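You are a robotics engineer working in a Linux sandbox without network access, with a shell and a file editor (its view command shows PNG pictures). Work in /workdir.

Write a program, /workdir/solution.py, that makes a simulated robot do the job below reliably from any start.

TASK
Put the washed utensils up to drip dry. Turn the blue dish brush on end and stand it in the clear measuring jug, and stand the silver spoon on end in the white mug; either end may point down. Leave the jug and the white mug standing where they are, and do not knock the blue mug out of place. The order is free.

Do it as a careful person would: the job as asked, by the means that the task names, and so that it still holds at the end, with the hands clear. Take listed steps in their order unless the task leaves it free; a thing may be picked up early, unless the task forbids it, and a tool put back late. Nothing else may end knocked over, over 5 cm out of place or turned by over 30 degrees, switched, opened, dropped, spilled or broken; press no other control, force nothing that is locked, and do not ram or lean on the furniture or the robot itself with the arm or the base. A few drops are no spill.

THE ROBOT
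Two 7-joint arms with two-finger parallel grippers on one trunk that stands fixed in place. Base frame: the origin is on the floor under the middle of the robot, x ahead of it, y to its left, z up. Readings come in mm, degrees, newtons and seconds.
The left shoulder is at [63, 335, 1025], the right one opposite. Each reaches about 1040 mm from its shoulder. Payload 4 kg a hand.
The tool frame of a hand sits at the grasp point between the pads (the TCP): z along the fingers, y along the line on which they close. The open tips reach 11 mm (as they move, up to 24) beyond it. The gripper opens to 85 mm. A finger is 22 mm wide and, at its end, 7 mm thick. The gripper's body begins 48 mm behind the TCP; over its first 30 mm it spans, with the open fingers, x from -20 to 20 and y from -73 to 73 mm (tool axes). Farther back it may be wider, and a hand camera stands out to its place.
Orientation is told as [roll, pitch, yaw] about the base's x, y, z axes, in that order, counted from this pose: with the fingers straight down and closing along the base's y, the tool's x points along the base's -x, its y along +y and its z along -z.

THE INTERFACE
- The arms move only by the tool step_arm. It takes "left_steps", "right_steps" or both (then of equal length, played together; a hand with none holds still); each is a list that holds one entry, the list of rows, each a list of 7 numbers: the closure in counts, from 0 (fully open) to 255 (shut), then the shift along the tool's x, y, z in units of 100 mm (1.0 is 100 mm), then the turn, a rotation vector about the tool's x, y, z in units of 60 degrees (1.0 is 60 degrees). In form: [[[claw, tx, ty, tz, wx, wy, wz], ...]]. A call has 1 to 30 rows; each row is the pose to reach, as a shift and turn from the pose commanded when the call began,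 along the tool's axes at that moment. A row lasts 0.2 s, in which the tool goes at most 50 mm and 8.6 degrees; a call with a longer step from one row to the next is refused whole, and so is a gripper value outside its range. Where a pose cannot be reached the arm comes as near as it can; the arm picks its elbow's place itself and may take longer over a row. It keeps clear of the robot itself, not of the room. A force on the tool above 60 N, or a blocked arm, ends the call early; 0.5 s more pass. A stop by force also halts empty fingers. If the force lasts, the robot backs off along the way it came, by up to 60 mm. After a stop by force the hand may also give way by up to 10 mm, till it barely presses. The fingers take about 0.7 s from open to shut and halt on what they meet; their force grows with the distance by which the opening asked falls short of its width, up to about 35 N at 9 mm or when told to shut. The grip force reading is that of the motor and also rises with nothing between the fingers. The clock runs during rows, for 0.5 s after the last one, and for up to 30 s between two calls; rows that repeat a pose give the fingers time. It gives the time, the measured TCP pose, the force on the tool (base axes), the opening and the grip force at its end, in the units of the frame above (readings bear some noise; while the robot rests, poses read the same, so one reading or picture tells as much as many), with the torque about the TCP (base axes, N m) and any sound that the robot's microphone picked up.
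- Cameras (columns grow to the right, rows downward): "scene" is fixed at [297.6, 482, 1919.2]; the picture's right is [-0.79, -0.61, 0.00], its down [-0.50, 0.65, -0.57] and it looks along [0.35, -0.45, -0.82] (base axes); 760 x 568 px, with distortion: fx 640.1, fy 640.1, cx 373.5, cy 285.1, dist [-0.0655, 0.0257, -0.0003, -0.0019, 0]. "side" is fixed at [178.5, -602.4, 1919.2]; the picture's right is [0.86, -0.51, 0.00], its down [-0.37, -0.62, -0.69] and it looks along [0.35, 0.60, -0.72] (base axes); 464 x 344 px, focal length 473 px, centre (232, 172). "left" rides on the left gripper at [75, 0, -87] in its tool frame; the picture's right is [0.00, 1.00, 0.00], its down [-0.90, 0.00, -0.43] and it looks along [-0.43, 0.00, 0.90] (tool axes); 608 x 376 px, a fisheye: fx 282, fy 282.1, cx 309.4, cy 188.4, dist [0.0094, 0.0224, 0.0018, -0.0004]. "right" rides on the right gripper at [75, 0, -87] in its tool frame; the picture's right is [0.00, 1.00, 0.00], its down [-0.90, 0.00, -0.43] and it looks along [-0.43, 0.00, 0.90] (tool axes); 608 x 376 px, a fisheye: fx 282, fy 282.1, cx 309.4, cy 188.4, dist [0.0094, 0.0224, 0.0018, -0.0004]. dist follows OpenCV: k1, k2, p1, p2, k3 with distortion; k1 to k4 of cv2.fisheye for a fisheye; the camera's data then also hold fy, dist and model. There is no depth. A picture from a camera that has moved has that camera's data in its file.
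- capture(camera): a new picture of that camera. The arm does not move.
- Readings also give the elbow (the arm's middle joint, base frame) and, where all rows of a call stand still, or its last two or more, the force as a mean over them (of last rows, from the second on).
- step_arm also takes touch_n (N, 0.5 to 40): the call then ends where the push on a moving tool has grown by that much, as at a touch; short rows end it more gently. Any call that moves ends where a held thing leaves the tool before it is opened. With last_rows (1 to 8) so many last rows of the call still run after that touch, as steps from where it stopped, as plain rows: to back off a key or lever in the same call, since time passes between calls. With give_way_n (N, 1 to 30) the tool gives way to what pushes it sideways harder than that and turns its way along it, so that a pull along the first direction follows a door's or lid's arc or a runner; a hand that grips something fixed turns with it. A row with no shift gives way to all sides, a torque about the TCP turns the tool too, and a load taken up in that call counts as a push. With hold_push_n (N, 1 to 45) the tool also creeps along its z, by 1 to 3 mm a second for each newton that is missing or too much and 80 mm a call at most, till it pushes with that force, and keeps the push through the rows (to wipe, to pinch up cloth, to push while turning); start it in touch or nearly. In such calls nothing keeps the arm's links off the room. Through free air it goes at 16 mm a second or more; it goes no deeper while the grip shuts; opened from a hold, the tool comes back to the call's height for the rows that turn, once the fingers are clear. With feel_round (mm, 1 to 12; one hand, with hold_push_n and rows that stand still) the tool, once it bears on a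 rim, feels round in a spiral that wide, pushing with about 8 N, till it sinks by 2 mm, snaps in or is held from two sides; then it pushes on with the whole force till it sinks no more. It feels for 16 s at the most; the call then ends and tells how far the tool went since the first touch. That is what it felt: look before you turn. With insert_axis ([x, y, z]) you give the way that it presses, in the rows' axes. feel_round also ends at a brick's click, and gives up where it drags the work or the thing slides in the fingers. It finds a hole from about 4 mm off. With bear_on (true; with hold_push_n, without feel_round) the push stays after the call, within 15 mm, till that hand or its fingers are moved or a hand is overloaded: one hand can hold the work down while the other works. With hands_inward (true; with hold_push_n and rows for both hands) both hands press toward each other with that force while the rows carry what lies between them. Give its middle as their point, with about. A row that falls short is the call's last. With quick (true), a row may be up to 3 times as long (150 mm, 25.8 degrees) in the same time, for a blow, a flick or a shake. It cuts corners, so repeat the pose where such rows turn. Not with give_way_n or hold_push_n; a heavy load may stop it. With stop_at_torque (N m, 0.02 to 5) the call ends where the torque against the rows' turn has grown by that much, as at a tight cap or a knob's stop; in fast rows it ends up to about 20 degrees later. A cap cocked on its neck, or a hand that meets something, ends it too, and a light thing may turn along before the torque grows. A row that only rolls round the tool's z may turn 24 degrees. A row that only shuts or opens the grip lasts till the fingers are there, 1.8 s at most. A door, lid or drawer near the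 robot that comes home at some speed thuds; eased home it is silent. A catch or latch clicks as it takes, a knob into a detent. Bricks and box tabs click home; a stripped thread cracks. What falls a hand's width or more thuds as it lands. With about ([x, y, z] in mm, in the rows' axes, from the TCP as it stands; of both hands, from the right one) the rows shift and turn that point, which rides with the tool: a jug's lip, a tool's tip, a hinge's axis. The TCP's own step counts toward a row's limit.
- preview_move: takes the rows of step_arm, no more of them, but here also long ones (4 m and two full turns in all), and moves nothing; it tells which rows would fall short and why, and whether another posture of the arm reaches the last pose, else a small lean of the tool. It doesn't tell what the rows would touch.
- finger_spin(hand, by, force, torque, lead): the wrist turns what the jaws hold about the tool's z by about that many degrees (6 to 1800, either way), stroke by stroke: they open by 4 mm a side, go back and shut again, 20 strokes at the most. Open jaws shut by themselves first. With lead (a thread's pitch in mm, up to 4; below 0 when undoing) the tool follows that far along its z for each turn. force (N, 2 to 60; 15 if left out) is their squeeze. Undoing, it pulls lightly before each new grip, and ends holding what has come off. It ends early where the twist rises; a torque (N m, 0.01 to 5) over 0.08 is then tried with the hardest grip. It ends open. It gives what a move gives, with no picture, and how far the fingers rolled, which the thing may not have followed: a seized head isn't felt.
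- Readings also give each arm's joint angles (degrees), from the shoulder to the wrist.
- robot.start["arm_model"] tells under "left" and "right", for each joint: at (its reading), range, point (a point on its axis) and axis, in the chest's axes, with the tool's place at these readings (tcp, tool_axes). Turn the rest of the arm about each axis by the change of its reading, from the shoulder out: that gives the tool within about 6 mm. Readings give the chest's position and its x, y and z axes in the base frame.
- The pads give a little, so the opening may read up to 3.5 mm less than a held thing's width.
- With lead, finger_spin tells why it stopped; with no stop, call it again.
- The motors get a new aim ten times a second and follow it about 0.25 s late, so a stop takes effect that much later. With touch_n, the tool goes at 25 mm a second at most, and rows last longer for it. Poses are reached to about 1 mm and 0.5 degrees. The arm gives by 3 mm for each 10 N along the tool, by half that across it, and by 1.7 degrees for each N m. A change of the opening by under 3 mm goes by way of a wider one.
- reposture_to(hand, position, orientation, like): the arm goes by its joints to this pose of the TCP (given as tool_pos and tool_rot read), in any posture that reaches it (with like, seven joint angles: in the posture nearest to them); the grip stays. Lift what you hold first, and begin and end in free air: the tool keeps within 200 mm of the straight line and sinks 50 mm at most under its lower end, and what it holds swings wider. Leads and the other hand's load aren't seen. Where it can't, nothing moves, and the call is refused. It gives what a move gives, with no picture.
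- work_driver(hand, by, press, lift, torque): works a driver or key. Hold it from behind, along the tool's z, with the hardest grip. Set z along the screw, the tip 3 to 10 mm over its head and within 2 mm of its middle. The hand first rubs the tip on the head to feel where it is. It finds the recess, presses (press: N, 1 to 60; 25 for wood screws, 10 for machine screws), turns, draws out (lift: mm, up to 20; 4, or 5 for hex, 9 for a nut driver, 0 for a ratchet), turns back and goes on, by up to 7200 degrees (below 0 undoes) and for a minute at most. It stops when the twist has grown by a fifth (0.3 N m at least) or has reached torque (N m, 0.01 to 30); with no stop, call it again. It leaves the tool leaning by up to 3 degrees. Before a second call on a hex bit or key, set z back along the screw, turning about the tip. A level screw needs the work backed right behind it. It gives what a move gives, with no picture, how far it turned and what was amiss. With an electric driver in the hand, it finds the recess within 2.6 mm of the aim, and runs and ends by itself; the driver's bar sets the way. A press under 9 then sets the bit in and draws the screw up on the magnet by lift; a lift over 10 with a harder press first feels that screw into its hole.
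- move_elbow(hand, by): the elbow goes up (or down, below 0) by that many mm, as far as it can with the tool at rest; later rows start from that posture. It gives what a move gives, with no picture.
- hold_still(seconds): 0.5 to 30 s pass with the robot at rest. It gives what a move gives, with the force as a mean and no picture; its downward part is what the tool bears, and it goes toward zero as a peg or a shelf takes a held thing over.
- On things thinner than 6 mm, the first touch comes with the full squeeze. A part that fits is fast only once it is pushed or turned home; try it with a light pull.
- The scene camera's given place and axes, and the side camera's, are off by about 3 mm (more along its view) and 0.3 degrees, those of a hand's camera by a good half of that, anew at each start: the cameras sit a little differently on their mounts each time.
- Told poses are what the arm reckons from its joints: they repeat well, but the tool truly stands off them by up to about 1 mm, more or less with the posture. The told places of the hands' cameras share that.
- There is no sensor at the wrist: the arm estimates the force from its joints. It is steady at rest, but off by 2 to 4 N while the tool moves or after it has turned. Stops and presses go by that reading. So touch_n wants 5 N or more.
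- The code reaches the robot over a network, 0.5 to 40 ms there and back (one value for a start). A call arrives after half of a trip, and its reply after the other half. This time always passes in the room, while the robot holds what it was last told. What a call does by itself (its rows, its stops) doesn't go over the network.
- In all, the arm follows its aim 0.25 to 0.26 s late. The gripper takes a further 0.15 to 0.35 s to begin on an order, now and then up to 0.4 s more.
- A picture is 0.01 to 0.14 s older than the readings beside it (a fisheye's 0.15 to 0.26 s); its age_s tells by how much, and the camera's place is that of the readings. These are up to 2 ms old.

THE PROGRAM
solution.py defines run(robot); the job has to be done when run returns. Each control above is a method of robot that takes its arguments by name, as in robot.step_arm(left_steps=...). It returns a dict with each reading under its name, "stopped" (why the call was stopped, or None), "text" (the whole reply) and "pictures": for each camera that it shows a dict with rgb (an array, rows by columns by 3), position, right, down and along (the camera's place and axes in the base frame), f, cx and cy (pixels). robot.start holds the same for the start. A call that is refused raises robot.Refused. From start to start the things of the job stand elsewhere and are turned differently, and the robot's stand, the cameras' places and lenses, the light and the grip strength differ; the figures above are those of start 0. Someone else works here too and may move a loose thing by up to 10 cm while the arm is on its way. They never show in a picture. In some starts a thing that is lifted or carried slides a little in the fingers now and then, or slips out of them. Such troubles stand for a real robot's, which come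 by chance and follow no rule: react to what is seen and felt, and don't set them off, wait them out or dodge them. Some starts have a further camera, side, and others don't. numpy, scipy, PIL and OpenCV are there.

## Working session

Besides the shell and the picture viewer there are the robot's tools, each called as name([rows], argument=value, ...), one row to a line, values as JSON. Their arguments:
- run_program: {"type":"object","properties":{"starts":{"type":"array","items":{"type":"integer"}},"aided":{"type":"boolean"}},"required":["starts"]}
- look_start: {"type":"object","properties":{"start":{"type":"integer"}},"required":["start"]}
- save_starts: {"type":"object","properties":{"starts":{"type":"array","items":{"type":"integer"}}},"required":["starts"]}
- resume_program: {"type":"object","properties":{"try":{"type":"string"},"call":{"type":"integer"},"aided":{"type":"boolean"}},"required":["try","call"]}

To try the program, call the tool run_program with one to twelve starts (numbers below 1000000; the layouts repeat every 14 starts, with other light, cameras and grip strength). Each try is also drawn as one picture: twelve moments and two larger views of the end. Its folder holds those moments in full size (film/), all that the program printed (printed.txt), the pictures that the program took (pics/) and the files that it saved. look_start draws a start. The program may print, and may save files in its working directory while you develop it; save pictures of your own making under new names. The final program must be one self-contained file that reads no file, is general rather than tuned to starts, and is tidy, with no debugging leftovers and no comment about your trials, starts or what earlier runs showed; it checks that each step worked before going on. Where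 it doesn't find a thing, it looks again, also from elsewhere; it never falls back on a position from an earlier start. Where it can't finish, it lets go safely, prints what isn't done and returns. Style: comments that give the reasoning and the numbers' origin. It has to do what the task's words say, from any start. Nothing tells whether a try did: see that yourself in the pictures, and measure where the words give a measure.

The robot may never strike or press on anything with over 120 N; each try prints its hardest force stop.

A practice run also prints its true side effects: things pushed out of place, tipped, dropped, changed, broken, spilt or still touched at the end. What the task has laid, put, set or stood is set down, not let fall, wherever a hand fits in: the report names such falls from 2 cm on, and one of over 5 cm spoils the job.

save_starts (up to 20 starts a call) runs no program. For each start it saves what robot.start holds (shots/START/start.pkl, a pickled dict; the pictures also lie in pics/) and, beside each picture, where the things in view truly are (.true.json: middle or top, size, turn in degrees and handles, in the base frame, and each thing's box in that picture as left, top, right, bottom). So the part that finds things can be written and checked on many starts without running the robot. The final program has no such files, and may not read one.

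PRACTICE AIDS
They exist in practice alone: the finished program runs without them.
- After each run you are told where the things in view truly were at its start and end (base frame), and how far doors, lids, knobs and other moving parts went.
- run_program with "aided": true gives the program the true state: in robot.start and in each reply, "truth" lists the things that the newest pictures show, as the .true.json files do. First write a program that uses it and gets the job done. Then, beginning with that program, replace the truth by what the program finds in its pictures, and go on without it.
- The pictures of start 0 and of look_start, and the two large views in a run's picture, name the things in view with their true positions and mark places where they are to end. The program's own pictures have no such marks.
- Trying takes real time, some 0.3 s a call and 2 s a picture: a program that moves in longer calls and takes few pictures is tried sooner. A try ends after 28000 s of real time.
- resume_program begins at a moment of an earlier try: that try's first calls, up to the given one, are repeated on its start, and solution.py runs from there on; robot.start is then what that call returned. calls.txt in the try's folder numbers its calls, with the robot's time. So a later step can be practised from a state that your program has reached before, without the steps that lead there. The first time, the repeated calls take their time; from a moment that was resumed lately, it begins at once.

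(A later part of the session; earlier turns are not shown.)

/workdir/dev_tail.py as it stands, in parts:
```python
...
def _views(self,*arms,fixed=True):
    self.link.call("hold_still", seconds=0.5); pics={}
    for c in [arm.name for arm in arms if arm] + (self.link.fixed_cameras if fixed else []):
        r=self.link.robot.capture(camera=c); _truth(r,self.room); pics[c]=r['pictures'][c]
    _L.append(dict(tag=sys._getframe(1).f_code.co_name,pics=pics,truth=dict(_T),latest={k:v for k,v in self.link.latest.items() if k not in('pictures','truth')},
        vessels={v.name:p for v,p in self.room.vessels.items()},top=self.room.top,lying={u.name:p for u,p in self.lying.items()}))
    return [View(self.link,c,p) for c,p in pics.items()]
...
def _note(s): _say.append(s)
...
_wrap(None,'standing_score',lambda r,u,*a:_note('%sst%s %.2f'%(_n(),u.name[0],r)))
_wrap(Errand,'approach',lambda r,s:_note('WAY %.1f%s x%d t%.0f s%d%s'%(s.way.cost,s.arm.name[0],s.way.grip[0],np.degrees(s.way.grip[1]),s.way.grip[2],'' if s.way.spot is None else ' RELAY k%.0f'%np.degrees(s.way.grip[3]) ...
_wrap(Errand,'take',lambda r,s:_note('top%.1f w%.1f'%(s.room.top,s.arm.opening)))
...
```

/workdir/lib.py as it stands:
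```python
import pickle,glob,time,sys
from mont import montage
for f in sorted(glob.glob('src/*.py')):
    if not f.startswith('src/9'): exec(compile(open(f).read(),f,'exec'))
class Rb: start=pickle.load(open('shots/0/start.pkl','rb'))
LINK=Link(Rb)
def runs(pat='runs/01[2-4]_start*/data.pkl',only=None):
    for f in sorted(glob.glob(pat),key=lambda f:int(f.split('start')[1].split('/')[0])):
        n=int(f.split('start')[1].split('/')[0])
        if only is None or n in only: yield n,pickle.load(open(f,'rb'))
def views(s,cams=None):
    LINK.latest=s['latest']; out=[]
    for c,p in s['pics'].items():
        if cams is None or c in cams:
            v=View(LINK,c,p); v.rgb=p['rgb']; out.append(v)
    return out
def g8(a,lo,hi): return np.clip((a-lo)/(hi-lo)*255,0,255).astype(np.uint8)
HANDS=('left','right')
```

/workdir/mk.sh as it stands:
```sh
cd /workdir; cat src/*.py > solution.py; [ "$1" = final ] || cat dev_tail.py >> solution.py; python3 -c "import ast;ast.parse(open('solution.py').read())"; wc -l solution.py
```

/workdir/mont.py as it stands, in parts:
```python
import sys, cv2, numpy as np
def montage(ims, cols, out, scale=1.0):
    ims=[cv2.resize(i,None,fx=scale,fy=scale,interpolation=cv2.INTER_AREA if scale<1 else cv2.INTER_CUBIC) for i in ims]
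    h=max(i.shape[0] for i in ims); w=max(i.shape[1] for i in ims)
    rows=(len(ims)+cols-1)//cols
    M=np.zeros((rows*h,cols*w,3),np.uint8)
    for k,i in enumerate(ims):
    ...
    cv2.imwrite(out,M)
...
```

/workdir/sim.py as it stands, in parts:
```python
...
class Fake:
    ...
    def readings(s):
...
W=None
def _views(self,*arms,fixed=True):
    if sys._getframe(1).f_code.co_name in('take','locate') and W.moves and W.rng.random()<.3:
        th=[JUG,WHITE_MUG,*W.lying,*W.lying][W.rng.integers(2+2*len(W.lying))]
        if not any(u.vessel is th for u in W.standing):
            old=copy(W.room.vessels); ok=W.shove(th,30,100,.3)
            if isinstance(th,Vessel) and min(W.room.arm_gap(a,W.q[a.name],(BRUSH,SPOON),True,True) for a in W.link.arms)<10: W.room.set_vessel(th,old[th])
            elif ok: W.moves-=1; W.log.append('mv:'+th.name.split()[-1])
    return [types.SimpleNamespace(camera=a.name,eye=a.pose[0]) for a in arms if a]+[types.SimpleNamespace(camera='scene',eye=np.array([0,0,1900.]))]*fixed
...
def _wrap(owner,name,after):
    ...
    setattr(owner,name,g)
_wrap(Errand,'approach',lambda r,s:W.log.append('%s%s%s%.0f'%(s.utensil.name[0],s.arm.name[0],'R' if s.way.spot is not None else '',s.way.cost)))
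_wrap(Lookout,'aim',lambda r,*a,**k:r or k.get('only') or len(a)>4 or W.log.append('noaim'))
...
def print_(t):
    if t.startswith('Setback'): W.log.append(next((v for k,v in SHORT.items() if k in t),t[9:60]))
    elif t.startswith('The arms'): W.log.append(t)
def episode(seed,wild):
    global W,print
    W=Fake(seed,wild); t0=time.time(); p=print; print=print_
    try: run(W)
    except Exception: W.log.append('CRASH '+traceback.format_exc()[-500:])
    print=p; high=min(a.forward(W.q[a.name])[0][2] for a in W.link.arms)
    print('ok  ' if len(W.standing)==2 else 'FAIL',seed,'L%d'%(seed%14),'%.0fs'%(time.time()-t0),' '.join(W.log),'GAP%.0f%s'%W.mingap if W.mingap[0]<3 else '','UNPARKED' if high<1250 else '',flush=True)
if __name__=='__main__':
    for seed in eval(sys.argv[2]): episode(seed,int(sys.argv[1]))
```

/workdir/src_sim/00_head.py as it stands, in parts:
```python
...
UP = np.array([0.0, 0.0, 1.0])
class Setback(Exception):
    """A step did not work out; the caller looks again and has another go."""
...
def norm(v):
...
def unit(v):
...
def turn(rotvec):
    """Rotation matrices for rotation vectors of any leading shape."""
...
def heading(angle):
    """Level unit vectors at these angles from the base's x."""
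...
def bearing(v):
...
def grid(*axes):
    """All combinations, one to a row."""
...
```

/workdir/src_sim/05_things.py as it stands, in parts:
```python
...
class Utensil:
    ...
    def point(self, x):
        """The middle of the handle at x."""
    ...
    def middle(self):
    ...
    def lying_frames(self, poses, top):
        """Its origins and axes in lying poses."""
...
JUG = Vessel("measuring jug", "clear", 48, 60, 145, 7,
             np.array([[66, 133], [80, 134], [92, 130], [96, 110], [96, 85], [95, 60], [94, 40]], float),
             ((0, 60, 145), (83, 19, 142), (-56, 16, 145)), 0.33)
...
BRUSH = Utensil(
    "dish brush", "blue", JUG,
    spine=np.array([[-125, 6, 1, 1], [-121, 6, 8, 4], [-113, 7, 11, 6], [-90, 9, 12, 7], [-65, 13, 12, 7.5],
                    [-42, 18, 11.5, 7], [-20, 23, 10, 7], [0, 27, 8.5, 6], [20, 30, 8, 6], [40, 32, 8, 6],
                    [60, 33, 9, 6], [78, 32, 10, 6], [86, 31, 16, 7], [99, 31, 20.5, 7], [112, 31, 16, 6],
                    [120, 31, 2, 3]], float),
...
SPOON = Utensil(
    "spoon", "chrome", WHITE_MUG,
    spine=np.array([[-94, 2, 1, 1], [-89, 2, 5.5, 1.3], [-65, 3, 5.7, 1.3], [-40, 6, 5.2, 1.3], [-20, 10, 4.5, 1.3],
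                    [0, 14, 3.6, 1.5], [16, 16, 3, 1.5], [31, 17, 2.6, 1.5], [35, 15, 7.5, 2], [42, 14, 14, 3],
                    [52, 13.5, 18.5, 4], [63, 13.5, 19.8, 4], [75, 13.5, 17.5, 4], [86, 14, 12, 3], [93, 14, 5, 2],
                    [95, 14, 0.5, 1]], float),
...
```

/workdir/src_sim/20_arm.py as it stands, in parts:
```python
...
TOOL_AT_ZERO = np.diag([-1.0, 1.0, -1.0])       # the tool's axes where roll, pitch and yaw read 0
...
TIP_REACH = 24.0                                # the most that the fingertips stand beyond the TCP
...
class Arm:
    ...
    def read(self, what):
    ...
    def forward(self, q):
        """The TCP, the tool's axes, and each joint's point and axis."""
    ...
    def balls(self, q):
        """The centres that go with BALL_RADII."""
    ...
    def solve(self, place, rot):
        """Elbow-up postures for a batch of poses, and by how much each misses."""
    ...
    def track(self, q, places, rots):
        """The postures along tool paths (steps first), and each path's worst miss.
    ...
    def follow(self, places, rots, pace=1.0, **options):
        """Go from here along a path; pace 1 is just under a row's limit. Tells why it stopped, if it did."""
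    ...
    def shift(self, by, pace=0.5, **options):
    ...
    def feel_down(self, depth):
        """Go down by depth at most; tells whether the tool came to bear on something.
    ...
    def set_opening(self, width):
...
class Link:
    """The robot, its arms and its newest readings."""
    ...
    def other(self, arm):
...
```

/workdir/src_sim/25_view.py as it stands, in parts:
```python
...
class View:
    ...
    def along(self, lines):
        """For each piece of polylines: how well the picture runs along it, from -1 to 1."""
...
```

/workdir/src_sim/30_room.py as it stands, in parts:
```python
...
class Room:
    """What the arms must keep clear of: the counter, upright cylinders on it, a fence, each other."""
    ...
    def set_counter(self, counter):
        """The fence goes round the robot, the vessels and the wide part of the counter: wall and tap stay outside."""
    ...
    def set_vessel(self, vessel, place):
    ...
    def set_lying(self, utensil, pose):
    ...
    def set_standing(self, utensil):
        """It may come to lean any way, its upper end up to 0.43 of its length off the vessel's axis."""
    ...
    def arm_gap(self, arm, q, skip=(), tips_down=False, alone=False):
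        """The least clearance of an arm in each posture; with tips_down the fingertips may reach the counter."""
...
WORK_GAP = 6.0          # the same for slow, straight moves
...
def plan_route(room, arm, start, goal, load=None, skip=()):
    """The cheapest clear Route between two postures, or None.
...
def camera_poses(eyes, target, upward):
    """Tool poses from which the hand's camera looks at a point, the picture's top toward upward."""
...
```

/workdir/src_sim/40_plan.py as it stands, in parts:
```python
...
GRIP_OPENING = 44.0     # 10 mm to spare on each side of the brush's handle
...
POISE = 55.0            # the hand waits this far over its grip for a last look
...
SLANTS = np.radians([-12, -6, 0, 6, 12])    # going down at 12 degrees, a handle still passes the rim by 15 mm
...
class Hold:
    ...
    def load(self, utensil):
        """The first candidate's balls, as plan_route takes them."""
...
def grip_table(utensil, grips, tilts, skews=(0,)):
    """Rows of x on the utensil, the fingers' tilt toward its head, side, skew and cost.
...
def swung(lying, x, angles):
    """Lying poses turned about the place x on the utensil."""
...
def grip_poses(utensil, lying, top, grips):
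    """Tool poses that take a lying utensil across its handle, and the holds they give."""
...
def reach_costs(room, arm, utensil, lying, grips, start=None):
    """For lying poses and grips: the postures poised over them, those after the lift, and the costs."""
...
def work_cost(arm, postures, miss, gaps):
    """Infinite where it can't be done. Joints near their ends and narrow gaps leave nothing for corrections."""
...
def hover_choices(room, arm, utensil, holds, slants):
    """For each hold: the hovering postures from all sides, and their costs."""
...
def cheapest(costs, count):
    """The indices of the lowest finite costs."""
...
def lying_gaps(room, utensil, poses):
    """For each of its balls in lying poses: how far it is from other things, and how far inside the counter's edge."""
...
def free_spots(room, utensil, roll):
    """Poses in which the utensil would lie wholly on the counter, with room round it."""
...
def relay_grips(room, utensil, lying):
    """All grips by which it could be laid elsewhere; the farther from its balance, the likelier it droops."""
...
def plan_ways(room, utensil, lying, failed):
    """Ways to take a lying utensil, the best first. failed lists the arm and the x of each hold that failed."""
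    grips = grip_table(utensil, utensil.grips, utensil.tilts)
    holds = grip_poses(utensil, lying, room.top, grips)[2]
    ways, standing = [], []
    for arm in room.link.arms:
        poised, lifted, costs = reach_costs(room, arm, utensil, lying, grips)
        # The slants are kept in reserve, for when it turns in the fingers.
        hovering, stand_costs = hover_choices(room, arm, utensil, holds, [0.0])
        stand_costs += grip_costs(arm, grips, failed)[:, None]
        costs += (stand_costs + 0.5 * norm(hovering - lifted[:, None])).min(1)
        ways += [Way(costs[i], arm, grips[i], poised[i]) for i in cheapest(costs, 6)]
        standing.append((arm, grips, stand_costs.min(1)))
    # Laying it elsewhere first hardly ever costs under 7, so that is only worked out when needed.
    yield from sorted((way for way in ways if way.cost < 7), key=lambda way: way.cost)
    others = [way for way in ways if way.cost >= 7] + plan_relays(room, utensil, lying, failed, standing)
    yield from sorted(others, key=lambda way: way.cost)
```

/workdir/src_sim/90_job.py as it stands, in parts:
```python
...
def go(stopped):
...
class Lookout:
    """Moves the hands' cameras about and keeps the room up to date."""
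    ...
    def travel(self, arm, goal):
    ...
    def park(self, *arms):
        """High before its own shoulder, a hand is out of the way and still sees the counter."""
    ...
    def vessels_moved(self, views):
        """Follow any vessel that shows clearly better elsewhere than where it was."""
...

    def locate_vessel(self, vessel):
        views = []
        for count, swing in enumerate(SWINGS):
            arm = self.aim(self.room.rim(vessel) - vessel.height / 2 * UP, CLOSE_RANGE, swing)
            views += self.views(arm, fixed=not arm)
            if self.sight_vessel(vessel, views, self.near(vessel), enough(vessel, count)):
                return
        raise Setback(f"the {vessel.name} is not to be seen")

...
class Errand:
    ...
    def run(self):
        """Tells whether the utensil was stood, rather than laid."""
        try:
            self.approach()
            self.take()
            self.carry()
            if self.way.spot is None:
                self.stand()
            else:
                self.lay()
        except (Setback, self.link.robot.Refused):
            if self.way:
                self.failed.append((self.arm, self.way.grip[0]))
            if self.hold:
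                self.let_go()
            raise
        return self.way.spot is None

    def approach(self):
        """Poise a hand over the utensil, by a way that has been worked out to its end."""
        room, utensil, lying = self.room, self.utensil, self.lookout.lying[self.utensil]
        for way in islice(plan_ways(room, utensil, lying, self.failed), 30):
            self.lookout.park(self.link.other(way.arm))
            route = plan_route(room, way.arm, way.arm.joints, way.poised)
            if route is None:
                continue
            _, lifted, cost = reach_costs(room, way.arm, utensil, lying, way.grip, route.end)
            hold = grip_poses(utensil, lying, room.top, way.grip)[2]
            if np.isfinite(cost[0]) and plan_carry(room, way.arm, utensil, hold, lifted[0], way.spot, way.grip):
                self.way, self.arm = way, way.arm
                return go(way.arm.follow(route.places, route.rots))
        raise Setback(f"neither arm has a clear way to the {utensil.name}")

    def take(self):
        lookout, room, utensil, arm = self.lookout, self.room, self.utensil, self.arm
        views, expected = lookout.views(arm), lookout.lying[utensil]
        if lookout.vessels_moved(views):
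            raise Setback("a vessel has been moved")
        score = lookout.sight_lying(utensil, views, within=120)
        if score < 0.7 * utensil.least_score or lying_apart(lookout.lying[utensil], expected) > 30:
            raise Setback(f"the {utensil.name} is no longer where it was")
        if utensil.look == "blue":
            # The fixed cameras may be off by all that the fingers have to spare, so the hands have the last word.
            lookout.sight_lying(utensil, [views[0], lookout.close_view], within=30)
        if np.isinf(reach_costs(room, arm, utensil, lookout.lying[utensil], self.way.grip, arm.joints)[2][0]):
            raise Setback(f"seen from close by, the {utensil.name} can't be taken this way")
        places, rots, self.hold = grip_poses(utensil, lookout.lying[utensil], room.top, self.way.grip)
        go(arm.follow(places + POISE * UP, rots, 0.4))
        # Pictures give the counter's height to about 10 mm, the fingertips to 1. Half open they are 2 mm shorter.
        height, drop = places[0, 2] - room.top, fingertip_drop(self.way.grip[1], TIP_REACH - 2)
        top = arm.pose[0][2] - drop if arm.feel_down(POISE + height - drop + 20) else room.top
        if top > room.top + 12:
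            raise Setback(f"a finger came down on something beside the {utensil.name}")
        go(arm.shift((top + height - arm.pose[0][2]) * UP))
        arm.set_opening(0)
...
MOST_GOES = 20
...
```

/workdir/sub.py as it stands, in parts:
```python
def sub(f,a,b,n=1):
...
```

save_starts(starts=[1000,1001,1002,1003,1004,1005,1006,1007,1008,1009,1010,1011,1012,1013,1014,1015,1016,1017,1018,1019])

```text
shots/1000: start.pkl, pics/000_scene.true.json, pics/000_right.true.json, pics/000_left.true.json, pics/000_side.true.json
shots/1001: start.pkl, pics/000_scene.true.json, pics/000_right.true.json, pics/000_left.true.json, pics/000_side.true.json
shots/1002: start.pkl, pics/000_scene.true.json, pics/000_right.true.json, pics/000_left.true.json, pics/000_side.true.json
shots/1003: start.pkl, pics/000_scene.true.json, pics/000_right.true.json, pics/000_left.true.json, pics/000_side.true.json
shots/1004: start.pkl, pics/000_scene.true.json, pics/000_right.true.json, pics/000_left.true.json, pics/000_side.true.json
shots/1005: start.pkl, pics/000_scene.true.json, pics/000_right.true.json, pics/000_left.true.json, pics/000_side.true.json
shots/1006: start.pkl, pics/000_scene.true.json, pics/000_right.true.json, pics/000_left.true.json, pics/000_side.true.json
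shots/1007: start.pkl, pics/000_scene.true.json, pics/000_right.true.json, pics/000_left.true.json, pics/000_side.true.json
shots/1008: start.pkl, pics/000_scene.true.json, pics/000_right.true.json, pics/000_left.true.json, pics/000_side.true.json
shots/1009: start.pkl, pics/000_scene.true.json, pics/000_right.true.json, pics/000_left.true.json, pics/000_side.true.json
shots/1010: start.pkl, pics/000_scene.true.json, pics/000_right.true.json, pics/000_left.true.json, pics/000_side.true.json
shots/1011: start.pkl, pics/000_scene.true.json, pics/000_right.true.json, pics/000_left.true.json, pics/000_side.true.json
shots/1012: start.pkl, pics/000_scene.true.json, pics/000_right.true.json, pics/000_left.true.json, pics/000_side.true.json
shots/1013: start.pkl, pics/000_scene.true.json, pics/000_right.true.json, pics/000_left.true.json, pics/000_side.true.json
shots/1014: start.pkl, pics/000_scene.true.json, pics/000_right.true.json, pics/000_left.true.json, pics/000_side.true.json
shots/1015: start.pkl, pics/000_scene.true.json, pics/000_right.true.json, pics/000_left.true.json, pics/000_side.true.json
shots/1016: start.pkl, pics/000_scene.true.json, pics/000_right.true.json, pics/000_left.true.json, pics/000_side.true.json
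shots/1017: start.pkl, pics/000_scene.true.json, pics/000_right.true.json, pics/000_left.true.json, pics/000_side.true.json
shots/1018: start.pkl, pics/000_scene.true.json, pics/000_right.true.json, pics/000_left.true.json, pics/000_side.true.json
shots/1019: start.pkl, pics/000_scene.true.json, pics/000_right.true.json, pics/000_left.true.json, pics/000_side.true.json
```

```bash
cd /workdir && cat > t15.py <<'EOF'
from lib import *
exec(open('src/90_job.py').read())
def parkq(lo,arm):
    eye = arm.shoulder + [330, 50 * np.sign(arm.shoulder[1]), 400]
    places, rots = camera_poses(eye[None], eye + (lo.middle - eye) * [0.45, 0.45, 1], [1, 0, 0.5]); q,m=arm.solve(places, rots); return q[0]
rows=[]
for f in sorted(glob.glob('shots/*/start.pkl'),key=lambda f:int(f.split('/')[1])):
    class R: start=pickle.load(open(f,'rb'))
    link=Link(R); room=Room(link); lo=Lookout(link,room); out=[]
    for arm in link.arms:
        g=room.arm_gap(arm,arm.joints); r=plan_route(room,arm,arm.joints,parkq(lo,arm)); out+=[round(float(g)),None if r is None else round(r.cost,1),int(np.degrees(np.minimum(arm.high-arm.joints,arm.joints-arm.low)).min())]
    if None in out or min(out[0],out[3])<22 or min(out[2],out[5])<3: print(f,out,R.start['left_tool_pos'],R.start['right_tool_pos'],lo.middle.round())
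    rows.append([*R.start['left_tool_pos'],*R.start['right_tool_pos']])
print(len(rows),np.min(rows,0),np.max(rows,0))
EOF
python3 t15.py; cat v/s1 v/s2
```

```text
shots/7/start.pkl [69, np.float64(2.3), 2, 69, np.float64(2.3), 6] [369.8, 65.3, 1246.4] [320.9, -196.4, 1245.7] [ 582. -198.  900.]
shots/9/start.pkl [69, np.float64(2.9), 0, -47, np.float64(3.0), 20] [318.5, 331.5, 1245.9] [374.2, -335.5, 1129.5] [376. 309. 900.]
shots/15/start.pkl [55, np.float64(2.2), 4, 55, np.float64(2.5), 1] [364.9, 89.9, 1246.0] [342.4, -158.2, 1269.3] [ 770. -365.  900.]
shots/17/start.pkl [69, np.float64(2.2), 5, 73, np.float64(2.6), 1] [359.9, 109.8, 1246.4] [326.1, -187.2, 1270.7] [577. -97. 900.]
shots/21/start.pkl [73, np.float64(2.5), 0, 69, np.float64(2.3), 6] [358.3, 115.4, 1268.4] [316.0, -204.4, 1246.2] [563.  49. 900.]
shots/22/start.pkl [73, np.float64(2.6), 0, 69, np.float64(2.4), 5] [348.6, 141.2, 1271.4] [348.5, -139.1, 1245.7] [456. 294. 900.]
shots/23/start.pkl [69, np.float64(2.7), 3, -48, np.float64(4.0), 21] [258.1, 380.4, 1245.9] [373.8, -335.4, 1129.3] [445. 381. 900.]
shots/27/start.pkl [73, np.float64(2.6), 0, 69, np.float64(2.2), 5] [333.2, 174.5, 1273.0] [347.9, -142.7, 1245.8] [635. -42. 900.]
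shots/31/start.pkl [69, np.float64(2.3), 4, 73, np.float64(2.7), 0] [359.6, 110.3, 1246.3] [321.8, -194.3, 1276.4] [ 529. -221.  900.]
shots/37/start.pkl [69, np.float64(3.1), 4, -48, np.float64(3.1), 20] [278.6, 365.7, 1245.7] [373.6, -335.4, 1128.9] [288. 379. 900.]
shots/40/start.pkl [66, np.float64(2.2), 4, 66, np.float64(2.5), 2] [364.7, 91.1, 1246.4] [336.9, -167.7, 1265.9] [533.  21. 900.]
shots/45/start.pkl [57, np.float64(2.2), 2, 57, np.float64(2.2), 6] [369.6, 66.3, 1246.5] [329.1, -181.8, 1246.1] [668.  83. 900.]
shots/47/start.pkl [65, np.float64(2.2), 5, 65, np.float64(2.6), 0] [357.4, 118.5, 1245.9] [348.7, -141.2, 1269.4] [535. 266. 900.]
shots/51/start.pkl [69, np.float64(2.9), 3, -48, np.float64(4.0), 21] [259.5, 380.0, 1245.8] [373.6, -335.3, 1129.4] [327. 326. 900.]
shots/52/start.pkl [73, np.float64(2.5), 1, 73, np.float64(2.5), 1] [333.8, 173.5, 1271.1] [338.6, -164.2, 1271.2] [618. -80. 900.]
shots/65/start.pkl [69, np.float64(2.9), 0, -48, np.float64(4.0), 21] [320.0, 329.7, 1246.4] [373.4, -335.4, 1129.3] [415. 482. 900.]
shots/79/start.pkl [69, np.float64(2.8), 2, -48, np.float64(3.1), 20] [252.1, 385.3, 1246.1] [373.7, -335.3, 1129.3] [310. 432. 900.]
shots/93/start.pkl [69, np.float64(3.3), 5, -48, np.float64(4.0), 21] [314.9, 335.3, 1246.3] [373.6, -335.6, 1129.5] [366. 317. 900.]
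shots/107/start.pkl [69, np.float64(3.1), 2, -48, np.float64(3.1), 20] [306.8, 342.7, 1245.9] [374.0, -335.5, 1129.3] [354. 317. 900.]
shots/1000/start.pkl [59, np.float64(2.5), 0, 59, np.float64(2.2), 6] [364.6, 92.5, 1267.0] [340.4, -159.7, 1246.1] [ 587. -120.  900.]
shots/1003/start.pkl [69, np.float64(3.2), 2, -48, np.float64(4.1), 21] [301.0, 347.8, 1246.0] [373.4, -335.4, 1129.0] [256. 331. 900.]
shots/1005/start.pkl [63, np.float64(2.2), 5, 63, np.float64(2.6), 0] [355.6, 122.8, 1245.8] [351.4, -133.9, 1274.1] [557. 232. 900.]
shots/1009/start.pkl [73, np.float64(2.6), 0, 68, np.float64(2.3), 6] [358.7, 112.0, 1271.9] [332.1, -175.1, 1245.5] [ 554. -207.  900.]
shots/1011/start.pkl [69, np.float64(2.3), 2, 70, np.float64(2.3), 5] [371.3, 61.2, 1246.1] [314.6, -206.5, 1247.0] [585. 157. 900.]
shots/1015/start.pkl [69, np.float64(2.2), 5, 73, np.float64(2.5), 2] [354.4, 126.5, 1246.1] [330.8, -179.1, 1266.9] [ 598. -138.  900.]
shots/1016/start.pkl [69, np.float64(2.3), 6, 73, np.float64(2.7), 0] [338.2, 164.7, 1245.9] [328.2, -183.5, 1276.3] [540. -49. 900.]
shots/1017/start.pkl [69, np.float64(3.0), 0, -48, np.float64(4.0), 21] [294.6, 352.7, 1246.0] [373.4, -335.2, 1129.1] [336. 339. 900.]
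shots/1018/start.pkl [51, np.float64(2.6), 0, 51, np.float64(2.3), 5] [352.1, 129.9, 1274.6] [358.9, -113.0, 1246.2] [595. 394. 900.]
80 [ 252.1   61.2 1245.4  311.2 -571.1 1128.9] [ 371.3  385.3 1274.6  374.2 -104.2 1276.4]
ok   100 L2 32s dlR7 mv:mug vmoved dlR13 slip dl4 sr3  
ok   101 L3 66s dr3 slip mv:jug drR10 dr5 slip dr7 slip sr3 drR15 slip drR12 slip drR13 slip drR13 slip dr8  
ok   102 L4 22s dr3 mv:mug sr3  
ok   103 L5 24s dr5 sl5  
ok   104 L6 64s mv:spoon drR9 dl5 slip drR9 slip drR10 dl6 slip sl4 slip sr6 slip drR9 dr4 slip dr5  
ok   105 L7 40s drR10 mv:jug vmoved drR6 dr3 sr3 slip sl3 slip sl4  
ok   106 L8 28s drR7 dl3 sr3  
ok   107 L9 37s dl7 sl7 mv:spoon moved slR11 sl5  
ok   108 L10 65s dr4 slip dr5 slip dlR9 dr6 slip sl3 slip sl5 dlR9 dl4  
ok   109 L11 57s dlR8 mv:jug dr4 mv:spoon slip drR8 slip dl3 srR8 sr3  
ok   110 L12 43s dr3 sr6 slip sl3 slip slR11 sr4  
ok   111 L13 25s dlR8 dr4 sl3  
ok   112 L0 30s drR8 dl3 sr3 noaim  
ok   113 L1 20s dr4 sl3  
ok   114 L2 69s dr5 slip sr4 slip sl7 slip sl5 slip sl5 slip sl6 slip slR18 sr4 slip sr4 slip sl6  
ok   115 L3 28s dr3 mv:brush moved dr4 sr4 slip sl6  
ok   116 L4 25s dlR9 dr3 sr3  
ok   117 L5 27s dl5 slip dl4 sr3  
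FAIL 118 L6 128s dr3 mv:brush moved dl4 slip dr4 slip sl4 slip srR15 sr3 slip srR18 the fingers closed to 0 mm, which is not the spoon' drR8 dr5 slip dr5 slip drR10 dr7 slR17 the fingers closed to 0 mm, which is not the spoon' srR18 CLOSE slR17 the fingers closed to 0 mm, which is not the spoon' srR18 the fingers closed to 0 mm, which is not the spoon' slR18 the fingers closed to 0 mm, which is not the spoon' srR16 CLOSE srR20 the fingers closed to 0 mm, which is not the spoon' slR16  
ok   119 L7 29s dr7 mv:mug vmoved mv:jug dr3 sr3 slip sr4  
ok   120 L8 31s drR8 slip dr9 slip sl3 mv:spoon moved sr3  
ok   121 L9 25s dl3 mv:brush moved dl4 sl4  
ok   122 L10 44s mv:brush dlR17 slip dlR15 dr11 sr3 slip sr4  
ok   200 L4 19s dr3 mv:spoon sr3  
FAIL 201 L5 87s dl5 slip drR15 CLOSE NOWAY slR12 slip slR11 sl4 slip sr7 NOWAY NOWAY NOWAY NOWAY NOWAY NOWAY NOWAY NOWAY NOWAY NOWAY NOWAY NOWAY NOWAY  
ok   202 L6 19s dr4 sl3  
ok   203 L7 24s dr7 sr3  
ok   204 L8 29s dlR9 dr3 mv:spoon sr3 mv:spoon moved sr4  
ok   205 L9 31s mv:spoon dl5 sl3 slip sl4 slip sl5  
ok   206 L10 56s dlR11 dr8 slip drR12 dr5 sr3 slip sr4  
ok   207 L11 31s mv:brush dlR10 dr3 sr3  
ok   208 L12 166s mv:brush dlR9 slip dlR10 dr4 slip dlR10 dr5 slip sr3 dlR10 slip NOWAY NOWAY drR15 NOCARRY NOWAY NOWAY dlR13 slip dl9  
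ok   209 L13 19s dr4 mv:spoon sl4  
ok   210 L0 64s dr4 slip drR19 dr5 slip sl3 slip sl9 CLOSE sl10 CLOSE NOWAY NOWAY srR17 CLOSE sl10  
ok   211 L1 26s dr3 slip dl4 sr3  
ok   212 L2 46s dlR7 mv:jug vmoved dlR8 dr5 slip dr6 slip sr3 dlR10 slip dr6  
ok   213 L3 23s drR7 dr3 sr3 slip  
ok   214 L4 20s mv:brush dr3 sr3  
ok   215 L5 37s dr7 mv:spoon CLOSE dr9 slip dr6 sr3 slip sr4  
ok   216 L6 43s drR8 dl3 slip drR11 slip drR12 slip sl4 dr5  
ok   217 L7 77s dr9 slip mv:brush drR11 dr8 slip dr9 sr3 slip sr4 slip sr4 slip sl3 slip sl4 slip sr5 slip sl4 slip sl5 slip sl6  
ok   218 L8 36s drR13 dr3 sr3 slip sr4 slip sr5  
ok   219 L9 125s dl3 slip dlR8 dl4 slip dl5 slip sl3 slip sl6 slip slR9 slip dlR11 dl6 NOWAY NOWAY NOWAY sl5 slip sl5 slip sl6  
```

```bash
sleep 570; cd /workdir; wc -l v/s1 v/s2
```

```text
  61 v/s1
  58 v/s2
 119 total
```

```bash
sleep 570; cd /workdir; wc -l v/s1 v/s2
```

```text
  79 v/s1
  77 v/s2
 156 total
```

```bash
sleep 570; cd /workdir; wc -l v/s1 v/s2; cat v/s1 v/s2 | grep -E "FAIL|GAP|UNPARKED|CRASH|LETFALL|SHORT|NOGO|row too|could not" | sed "s/the fingers closed to 0 mm, which is not the [a-z']*/EMPTY/g"
```

```text
   95 v/s1
   93 v/s2
  188 total
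FAIL 118 L6 128s dr3 mv:brush moved dl4 slip dr4 slip sl4 slip srR15 sr3 slip srR18 EMPTY drR8 dr5 slip dr5 slip drR10 dr7 slR17 EMPTY srR18 CLOSE slR17 EMPTY srR18 EMPTY slR18 EMPTY srR16 CLOSE srR20 EMPTY slR16  
FAIL 136 L10 52s NOWAY mv:spoon NOWAY NOWAY sr3 NOWAY NOWAY NOWAY NOWAY NOWAY NOWAY NOWAY NOWAY NOWAY NOWAY NOWAY NOWAY NOWAY NOWAY NOWAY NOWAY  
FAIL 153 L13 85s dlR11 dr7 slip dlR12 slip dlR13 mv:brush dr8 slip sl3 slip sl5 slip sr3 slip NOWAY NOWAY NOWAY sr4 slip sr4 NOWAY NOWAY NOWAY NOWAY NOWAY NOWAY NOWAY  
FAIL 159 L5 77s dlR11 dl3 slip dl7 slip dl6 sl3 slip NOWAY NOWAY NOWAY NOWAY NOWAY NOWAY NOWAY NOWAY NOWAY NOWAY NOWAY NOWAY NOWAY NOWAY NOWAY  
FAIL 161 L7 51s NOWAY mv:brush NOWAY NOWAY sr3 NOWAY NOWAY NOWAY NOWAY NOWAY NOWAY NOWAY NOWAY NOWAY NOWAY NOWAY NOWAY NOWAY NOWAY NOWAY NOWAY  
FAIL 180 L12 103s dr3 slip dr4 sl3 slip NOWAY NOWAY NOWAY NOWAY NOWAY NOWAY NOWAY NOWAY NOWAY NOWAY NOWAY NOWAY NOWAY NOWAY NOWAY NOWAY NOWAY  
FAIL 201 L5 87s dl5 slip drR15 CLOSE NOWAY slR12 slip slR11 sl4 slip sr7 NOWAY NOWAY NOWAY NOWAY NOWAY NOWAY NOWAY NOWAY NOWAY NOWAY NOWAY NOWAY NOWAY  
FAIL 245 L7 66s mv:spoon dr3 slip mv:brush drR9 dr4 slip NOWAY sr3 NOWAY NOWAY NOWAY NOWAY NOWAY NOWAY NOWAY NOWAY NOWAY NOWAY NOWAY NOWAY NOWAY NOWAY NOWAY  
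FAIL 251 L13 81s dlR18 dr7 slip NOWAY NOWAY sl3 NOWAY NOWAY NOWAY NOWAY NOWAY NOWAY NOWAY NOWAY NOWAY NOWAY NOWAY NOWAY NOWAY NOWAY NOWAY  
ok   287 L7 62s drR7 dr3 slip dlR15 slip dlR9 mv:brush dr7 sr3 slip sr4 slip sr5 noaim noaim noaim noaim  UNPARKED
```

```bash
cd /workdir; sleep 200; cat v/s1 v/s2 | grep -c . ; cat v/s1 v/s2 | grep FAIL | cut -d' ' -f2 | tr '\n' ' '; pkill -f sim.py; python3 - <<'EOF'
s=open('sim.py').read()
s=s.replace("    print=p; high=","""    if len(W.standing)<2 or 'NOWAY' in W.log: pickle.dump(dict(n=seed%14,vessels={v.name:q for v,q in W.room.vessels.items()},lying={u.name:q for u,q in W.lying.items()},standing=[u.name for u in W.standing],latest=W.readings()),open('v/end_%d.pkl'%seed,'wb'))
    print=p; high=""")
s=s.replace("    W=Fake(seed,wild);","    global MOST_GOES\n    W=Fake(seed,wild);")
s=s.replace("    if t.startswith('Setback'):","    if W.log[-6:]==['NOWAY']*6: raise RuntimeError('stuck')\n    if t.startswith('Setback'):")
s=s.replace("    except Exception: W.log","    except RuntimeError: pass\n    except Exception: W.log")
open('sim.py','w').write(s)
EOF
export OMP_NUM_THREADS=1; (timeout 370 python3 sim.py 1 "[136,153,159,161,118]" > v/o1 2>&1 & timeout 370 python3 sim.py 1 "[180,201,245,251,287]" > v/o2 2>&1; wait); cut -c1-60 v/o1 v/o2; ls v/end_*
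```

```text
199
118 136 153 159 161 180 201 245 251 293 FAIL 136 L10 37s NOWAY mv:spoon NOWAY NOWAY sr3 NOWAY NOWAY 
FAIL 153 L13 99s dlR11 dr7 slip dlR12 slip dlR13 mv:brush dr
FAIL 159 L5 57s dlR11 dl3 slip dl7 slip dl6 sl3 slip NOWAY N
FAIL 161 L7 36s NOWAY mv:brush NOWAY NOWAY sr3 NOWAY NOWAY N
FAIL 118 L6 133s dr3 mv:brush moved dl4 slip dr4 slip sl4 sl
FAIL 180 L12 59s dr3 slip dr4 sl3 slip NOWAY NOWAY NOWAY NOW
FAIL 201 L5 64s dl5 slip drR15 CLOSE NOWAY slR12 slip slR11 
FAIL 245 L7 50s mv:spoon dr3 slip mv:brush drR9 dr4 slip NOW
FAIL 251 L13 68s dlR18 dr7 slip NOWAY NOWAY sl3 NOWAY NOWAY 
ok   287 L7 62s drR7 dr3 slip dlR15 slip dlR9 mv:brush dr7 s
v/end_118.pkl
v/end_136.pkl
v/end_153.pkl
v/end_159.pkl
v/end_161.pkl
v/end_180.pkl
v/end_201.pkl
v/end_245.pkl
v/end_251.pkl
```

```bash
cd /workdir; cat > t16.py <<'EOF'
from sim import *
from mont import montage
def load(seed):
    e=pickle.load(open('v/end_%d.pkl'%seed,'rb')); F=Fake(e['n'],0); room=F.room; room.posts={}; room.standing=set(); F.link.latest=e['latest']
    for k,p in e['vessels'].items(): room.set_vessel(VS[k],p)
    for k,p in e['lying'].items(): room.set_lying(US[k],p)
    for k in e['standing']: room.set_standing(US[k])
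    for a in F.link.arms: a.low,a.high=a.low+0.03,a.high-0.03
    room.set_counter(F.counter); return room,{US[k]:p for k,p in e['lying'].items()}
if __name__=='__main__':
  ims=[]
  for seed in eval(sys.argv[1]):
    room,L=load(seed); C=room.counter
    px=lambda p:(int((C.middle[1]+380-p[1])*.5),int((C.middle[0]+380-p[0])*.5))
    im=np.full((360,380,3),255,np.uint8)
    for m,col in((C.likely,235),(C.sure,205)):
        for p in C.plane[::2,::2][m[::2,::2]>0]: cv2.circle(im,px(p),1,(col,)*3,-1)
    for th,ps in room.posts.items():
        for x,y,r,h in ps: cv2.circle(im,px((x,y)),int(r*.5),(0,0,220) if th is SPOON else (0,140,0) if th is BRUSH else (255,120,60),1)
    for u,l in L.items():
        ways=list(plan_ways(room,u,l,[])); g=relay_grips(room,u,l); gs=grip_table(u,u.grips,u.tilts); holds=grip_poses(u,l,910,gs)[2]
        out='%d %s %s roll%.0f ways%d spots%d'%(seed,u.name[0],l[:2].round(),np.degrees(l[3]),len(ways),len(free_spots(room,u,l[3])))
        for a in room.link.arms:
            out+=' | %s relaygrips %d/%d standable %d'%(a.name[0],np.isfinite(reach_costs(room,a,u,l,g)[2]).sum(),len(g),np.isfinite(hover_choices(room,a,u,holds,[0.])[1]).sum())
        print(out,[round(w.cost) for w in ways[:6]],flush=True)
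    cv2.putText(im,str(seed),(5,20),0,.6,(0,0,0)); ims.append(im)
  montage(ims,3,'v/a.png')
EOF
python3 t16.py "[118,136,153,159,161,180,201,245,251]"
```

```text
118 s [689.  -2.] roll0 ways36 spots128 | l relaygrips 66/150 standable 156 | r relaygrips 75/150 standable 171 [3, 3, 3, 4, 4, 4]
136 d [628. -46.] roll0 ways0 spots193 | l relaygrips 105/270 standable 0 | r relaygrips 171/270 standable 0 []
153 d [849. -11.] roll100 ways0 spots138 | l relaygrips 0/194 standable 1 | r relaygrips 0/194 standable 7 []
159 s [697. 146.] roll0 ways0 spots37 | l relaygrips 0/100 standable 186 | r relaygrips 0/100 standable 193 []
161 d [679. -73.] roll0 ways0 spots152 | l relaygrips 12/228 standable 0 | r relaygrips 138/228 standable 0 []
180 s [617.  53.] roll0 ways0 spots184 | l relaygrips 0/128 standable 201 | r relaygrips 0/128 standable 174 []
201 d [663. -51.] roll0 ways0 spots37 | l relaygrips 0/166 standable 49 | r relaygrips 15/166 standable 62 []
245 d [839. -52.] roll100 ways0 spots230 | l relaygrips 0/146 standable 0 | r relaygrips 0/146 standable 14 []
251 d [910.  72.] roll140 ways0 spots127 | l relaygrips 0/178 standable 0 | r relaygrips 0/178 standable 6 []
```

View /workdir/v/a.png

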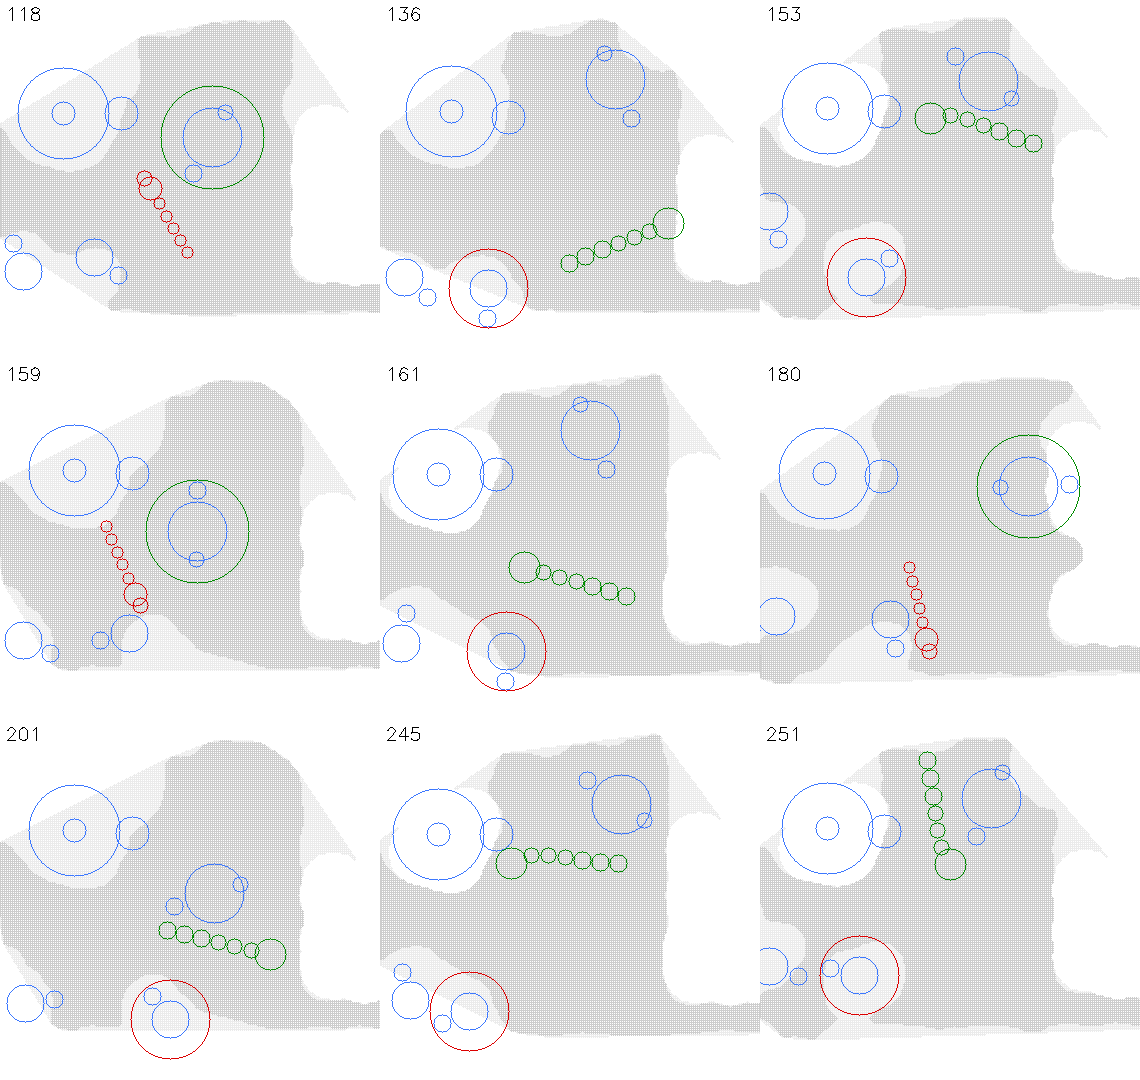

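```bash
cd /workdir; cat > t17.py <<'EOF'
from t16 import *
room,L=load(161); u=BRUSH; l=L[u]; print(room.vessels[JUG], load(136)[0].vessels[JUG]); room.posts.pop(SPOON); room.standing=set(); room.posts.pop(u)
gs=grip_table(u,u.grips,u.tilts); holds=grip_poses(u,l,910,gs)[2]
for y in (-250,-150,-50,50):
    out='y%4d'%y
    for x in (940,970,1000,1030):
        room.set_vessel(JUG,np.array([x,y,3.14])); room.set_counter(room.counter); out+=' | x%d'%x
        for sl in ([0.],np.radians([-12]),np.radians([12]),np.radians([20])):
            c=np.concatenate([hover_choices(room,a,u,holds,sl)[1] for a in room.link.arms]); out+=' %3d/%-3.0f'%(np.isfinite(c).sum(),c.min())
    print(out,flush=True)
EOF
python3 t17.py; grep -h "truly" -r runs/*/printed.txt | head -2; python3 - <<'EOF'
import pickle,glob,numpy as np
for f in sorted(glob.glob('/workdir/runs/0*/data.pkl')):
    try: d=pickle.load(open(f,'rb'))
    except Exception: continue
    if not isinstance(d,list) or not d or 'truth' not in d[0] or not isinstance(d[0]['truth'],dict): continue
    for n in ('measuring jug','white mug','blue mug'):
        if n in d[0]['truth'] and n in d[-1]['truth']:
            a,b=d[0]['truth'][n],d[-1]['truth'][n]
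            if np.linalg.norm(np.subtract(a['centre'],b['centre']))>10: print(f.split('/')[3],n,a['centre'],b['centre'],b['yaw']-a['yaw'])
EOF
```

```text
[ 979.48827578 -110.60930546    3.52579259] [952.88139273 -33.54497022   3.53298812]
y-250 | x940  12/2    44/4    12/6     3/9   | x970   5/2    35/4     4/6     0/inf | x1000   0/inf  17/4     1/8     0/inf | x1030   0/inf   6/6     0/inf   0/inf
y-150 | x940  10/0    40/4     9/5     0/inf | x970   1/3    17/4     3/6     0/inf | x1000   0/inf  13/4     0/inf   0/inf | x1030   0/inf   6/5     0/inf   0/inf
y -50 | x940   4/2    31/4     3/6     0/inf | x970   0/inf  20/4     0/inf   0/inf | x1000   0/inf   9/4     0/inf   0/inf | x1030   0/inf   0/inf   0/inf   0/inf
y  50 | x940   0/inf   0/inf   0/inf   0/inf | x970   0/inf   0/inf   0/inf   0/inf | x1000   0/inf   0/inf   0/inf   0/inf | x1030   0/inf   0/inf   0/inf   0/inf
015_start27 measuring jug [932.0, -105.0, 982.0] [856.0, -75.0, 982.0] 0.0
020_start42 measuring jug [835.0, 17.0, 982.0] [850.0, 25.0, 982.0] -3.0
```

```bash
cd /workdir && cat > ed.py <<'EOF'
from sub import *
f='40_plan.py'
sub(f,'''        # The slants are kept in reserve, for when it turns in the fingers.
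        hovering, stand_costs = hover_choices(room, arm, utensil, holds, [0.0])
''','''        # Leaning toward the hand it reaches a vessel 60 mm farther off. The other slants are kept in reserve.
        hovering, stand_costs = hover_choices(room, arm, utensil, holds, [0.0, SLANTS[0]])
''')
s=open('src/'+f).read().rstrip('\n')+'''


DRAG = 70.0             # beside a vessel, the hand needs about this much more room than the utensil does


def plan_drags(room, utensil, lying):
    """Ways to draw a utensil out of a tight place by one end, under the shut fingertips, the best first.

    Unlike a grip, this lets the hand turn its narrow side to what is in the way and lean away from it.
    Each is a cost, an arm, its posture poised over that end, and the drag.
    """
    ends = utensil.balls[1, 0], utensil.keel[0]
    x, way, swerve, tilt, spin = grid(ends, *(np.radians(angles) for angles in (
        np.arange(0, 360, 30), (-45, 0, 45), (15, 35), (0, 90, 180, 270)))).T
    drags, aside = DRAG * heading(way), heading(way + swerve)
    # The other end trails behind.
    span = (2 * x - sum(ends))[:, None] * heading(lying[2])
    turned = (bearing(span + drags) - bearing(span) + np.pi) % (2 * np.pi) - np.pi
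    gaps, inland = np.swapaxes([lying_gaps(room, utensil, swung(lying, x, share * turned) + share * drags @ np.eye(3, 4))
                                for share in (0, 0.3, 0.6, 1)], 0, 1)
    gain = np.minimum(gaps[-1], 100).mean(1) - np.minimum(gaps[0], 100).mean(1)
    good = ((gaps >= np.minimum(gaps[0] - 1, WORK_GAP)) & (inland >= np.minimum(inland[0] - 1, 30))).all((0, 2))
    good &= (gain > 8) & ((unit(span) * drags).sum(1) > -0.3 * DRAG)
    rots = turn(np.cross(UP, aside) * tilt[:, None]) @ turn(np.outer(way + swerve + spin, UP)) @ TOOL_AT_ZERO
    # It is the fingertips' lower edge, 7 to 11 mm off their middle, that bears on the utensil.
    origin, axes = utensil.lying_frames(lying, room.top)
    places = origin + utensil.point(x) @ axes.T - TIP_REACH * rots[..., 2] - 9 * aside
    path = np.array([places + POISE * UP, places, places + drags / 2, places + drags, places + drags + POISE * UP])
    choices = []
    for arm in room.link.arms:
        postures, miss = arm.track(arm.solve(path[0], rots)[0], path, np.stack([rots] * len(path)))
        gaps = room.arm_gap(arm, postures, skip=(utensil,), tips_down=True, alone=True).min(0)
        costs = np.where(good, work_cost(arm, postures, miss, gaps) - gain / 5, np.inf)
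        choices += [(costs[i], arm, postures[0, i], drags[i]) for i in cheapest(costs, 6)]
    return sorted(choices, key=lambda choice: choice[0])


'''
open('src/'+f,'w').write(s)
f='90_job.py'
sub(f,'''        """Tells whether the utensil was stood, rather than laid."""
        try:
            self.approach()
''','''        """Tells whether the utensil was stood, rather than laid elsewhere."""
        try:
            if not self.approach():
                self.drag()
                return False
''')
sub(f,'''        """Poise a hand over the utensil, by a way that has been worked out to its end."""
''','''        """Poise a hand over the utensil, by a way that has been worked out to its end; tells whether there is one."""
''')
sub(f,'''                return go(way.arm.follow(route.places, route.rots))
        raise Setback(f"neither arm has a clear way to the {utensil.name}")

    def take(self):
        lookout, room, utensil, arm = self.lookout, self.room, self.utensil, self.arm
        views, expected = lookout.views(arm), lookout.lying[utensil]
        if lookout.vessels_moved(views):
            raise Setback("a vessel has been moved")
''','''                go(way.arm.follow(route.places, route.rots))
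                return True
        return False

    def drag(self):
        """Slide it out into the open. The next look tells how far it came along."""
        lookout, utensil = self.lookout, self.utensil
        for _, arm, poised, drag in plan_drags(self.room, utensil, lookout.lying[utensil]):
            lookout.park(self.link.other(arm))
            if lookout.travel(arm, poised):
                break
        else:
            raise Setback(f"neither arm has a clear way to the {utensil.name}")
        lookout.check_vessels(arm)
        arm.set_opening(0)
        if arm.feel_down(POISE + 5):
            arm.shift(drag, 0.15, touch_n=20)
        arm.shift(POISE * UP)
        arm.set_opening(GRIP_OPENING)

    def take(self):
        lookout, room, utensil, arm = self.lookout, self.room, self.utensil, self.arm
        views, expected = lookout.check_vessels(arm), lookout.lying[utensil]
''')
sub(f,'''    def locate_vessel(self, vessel):
''','''    def check_vessels(self, arm):
        """A last look before this hand goes down between them; gives the views."""
        views = self.views(arm)
        if self.vessels_moved(views):
            raise Setback("a vessel has been moved")
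        return views

    def locate_vessel(self, vessel):
''')
s=open('dev_tail.py').read()
s=s.replace("tag=sys._getframe(1).f_code.co_name,","tag=sys._getframe(1).f_code.co_name.replace('check_vessels','take'),")
s=s.replace("_wrap(Errand,'approach',lambda r,s:_note(","_wrap(Errand,'approach',lambda r,s:_note('DRAG' if not r else ")
open('dev_tail.py','w').write(s)
s=open('sim.py').read()
s=s.replace("in('take','locate')","in('check_vessels','locate')")
s=s.replace("_wrap(Errand,'approach',lambda r,s:W.log.append(","_wrap(Errand,'approach',lambda r,s:W.log.append('drag?' if not r else ")
open('sim.py','w').write(s)
EOF
python3 ed.py && cat > t18.py <<'EOF'
from t16 import *
for seed in eval(sys.argv[1]):
    room,L=load(seed)
    for u,l in L.items():
        out='%d %s'%(seed,u.name[0])
        for k in range(4):
            t0=time.time(); ways=list(plan_ways(room,u,l,[])); out+=' ways%d'%len(ways)+(' (%.0f)'%ways[0].cost if ways else '')
            if ways: break
            D=plan_drags(room,u,l)
            if not D: out+=' NODRAG'; break
            c,a,q,dr=D[0]; p,R=a.forward(q)[:2]; tip=p+24*R[:,2]; ends=u.balls[1,0],u.keel[0]; x=min(ends,key=lambda x:norm(l[:2]+x*heading(l[2])[:2]-tip[:2]))
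            span=(2*x-sum(ends))*heading(l[2]); l=swung(l,np.array([x]),np.array([bearing(span+dr)-bearing(span)]))[0]+np.append(dr,0); room.set_lying(u,l)
            out+=' drag(%s x%d %s c%.1f n%d)'%(a.name[0],x,dr[:2].round(),c,len(D))
        print(out,flush=True)
EOF
python3 t18.py "[136,153,159,161,180,201,245,251]"
```

```text
136 d ways36 (8)
153 d ways0 drag(r x-78 [-70.   0.] c-6.6 n7) ways15 (8)
159 s ways0 drag(l x-60 [-35.  61.] c-3.1 n3) ways23 (5)
161 d ways28 (7)
180 s ways0 drag(r x63 [ -0. -70.] c-5.0 n12) ways24 (9)
201 d ways0 drag(r x100 [-70.   0.] c-4.3 n10) ways10 (14)
245 d ways0 drag(r x-78 [-61. -35.] c-7.3 n6) ways18 (8)
251 d ways0 drag(l x100 [-61.  35.] c-3.6 n12) ways24 (10)
```

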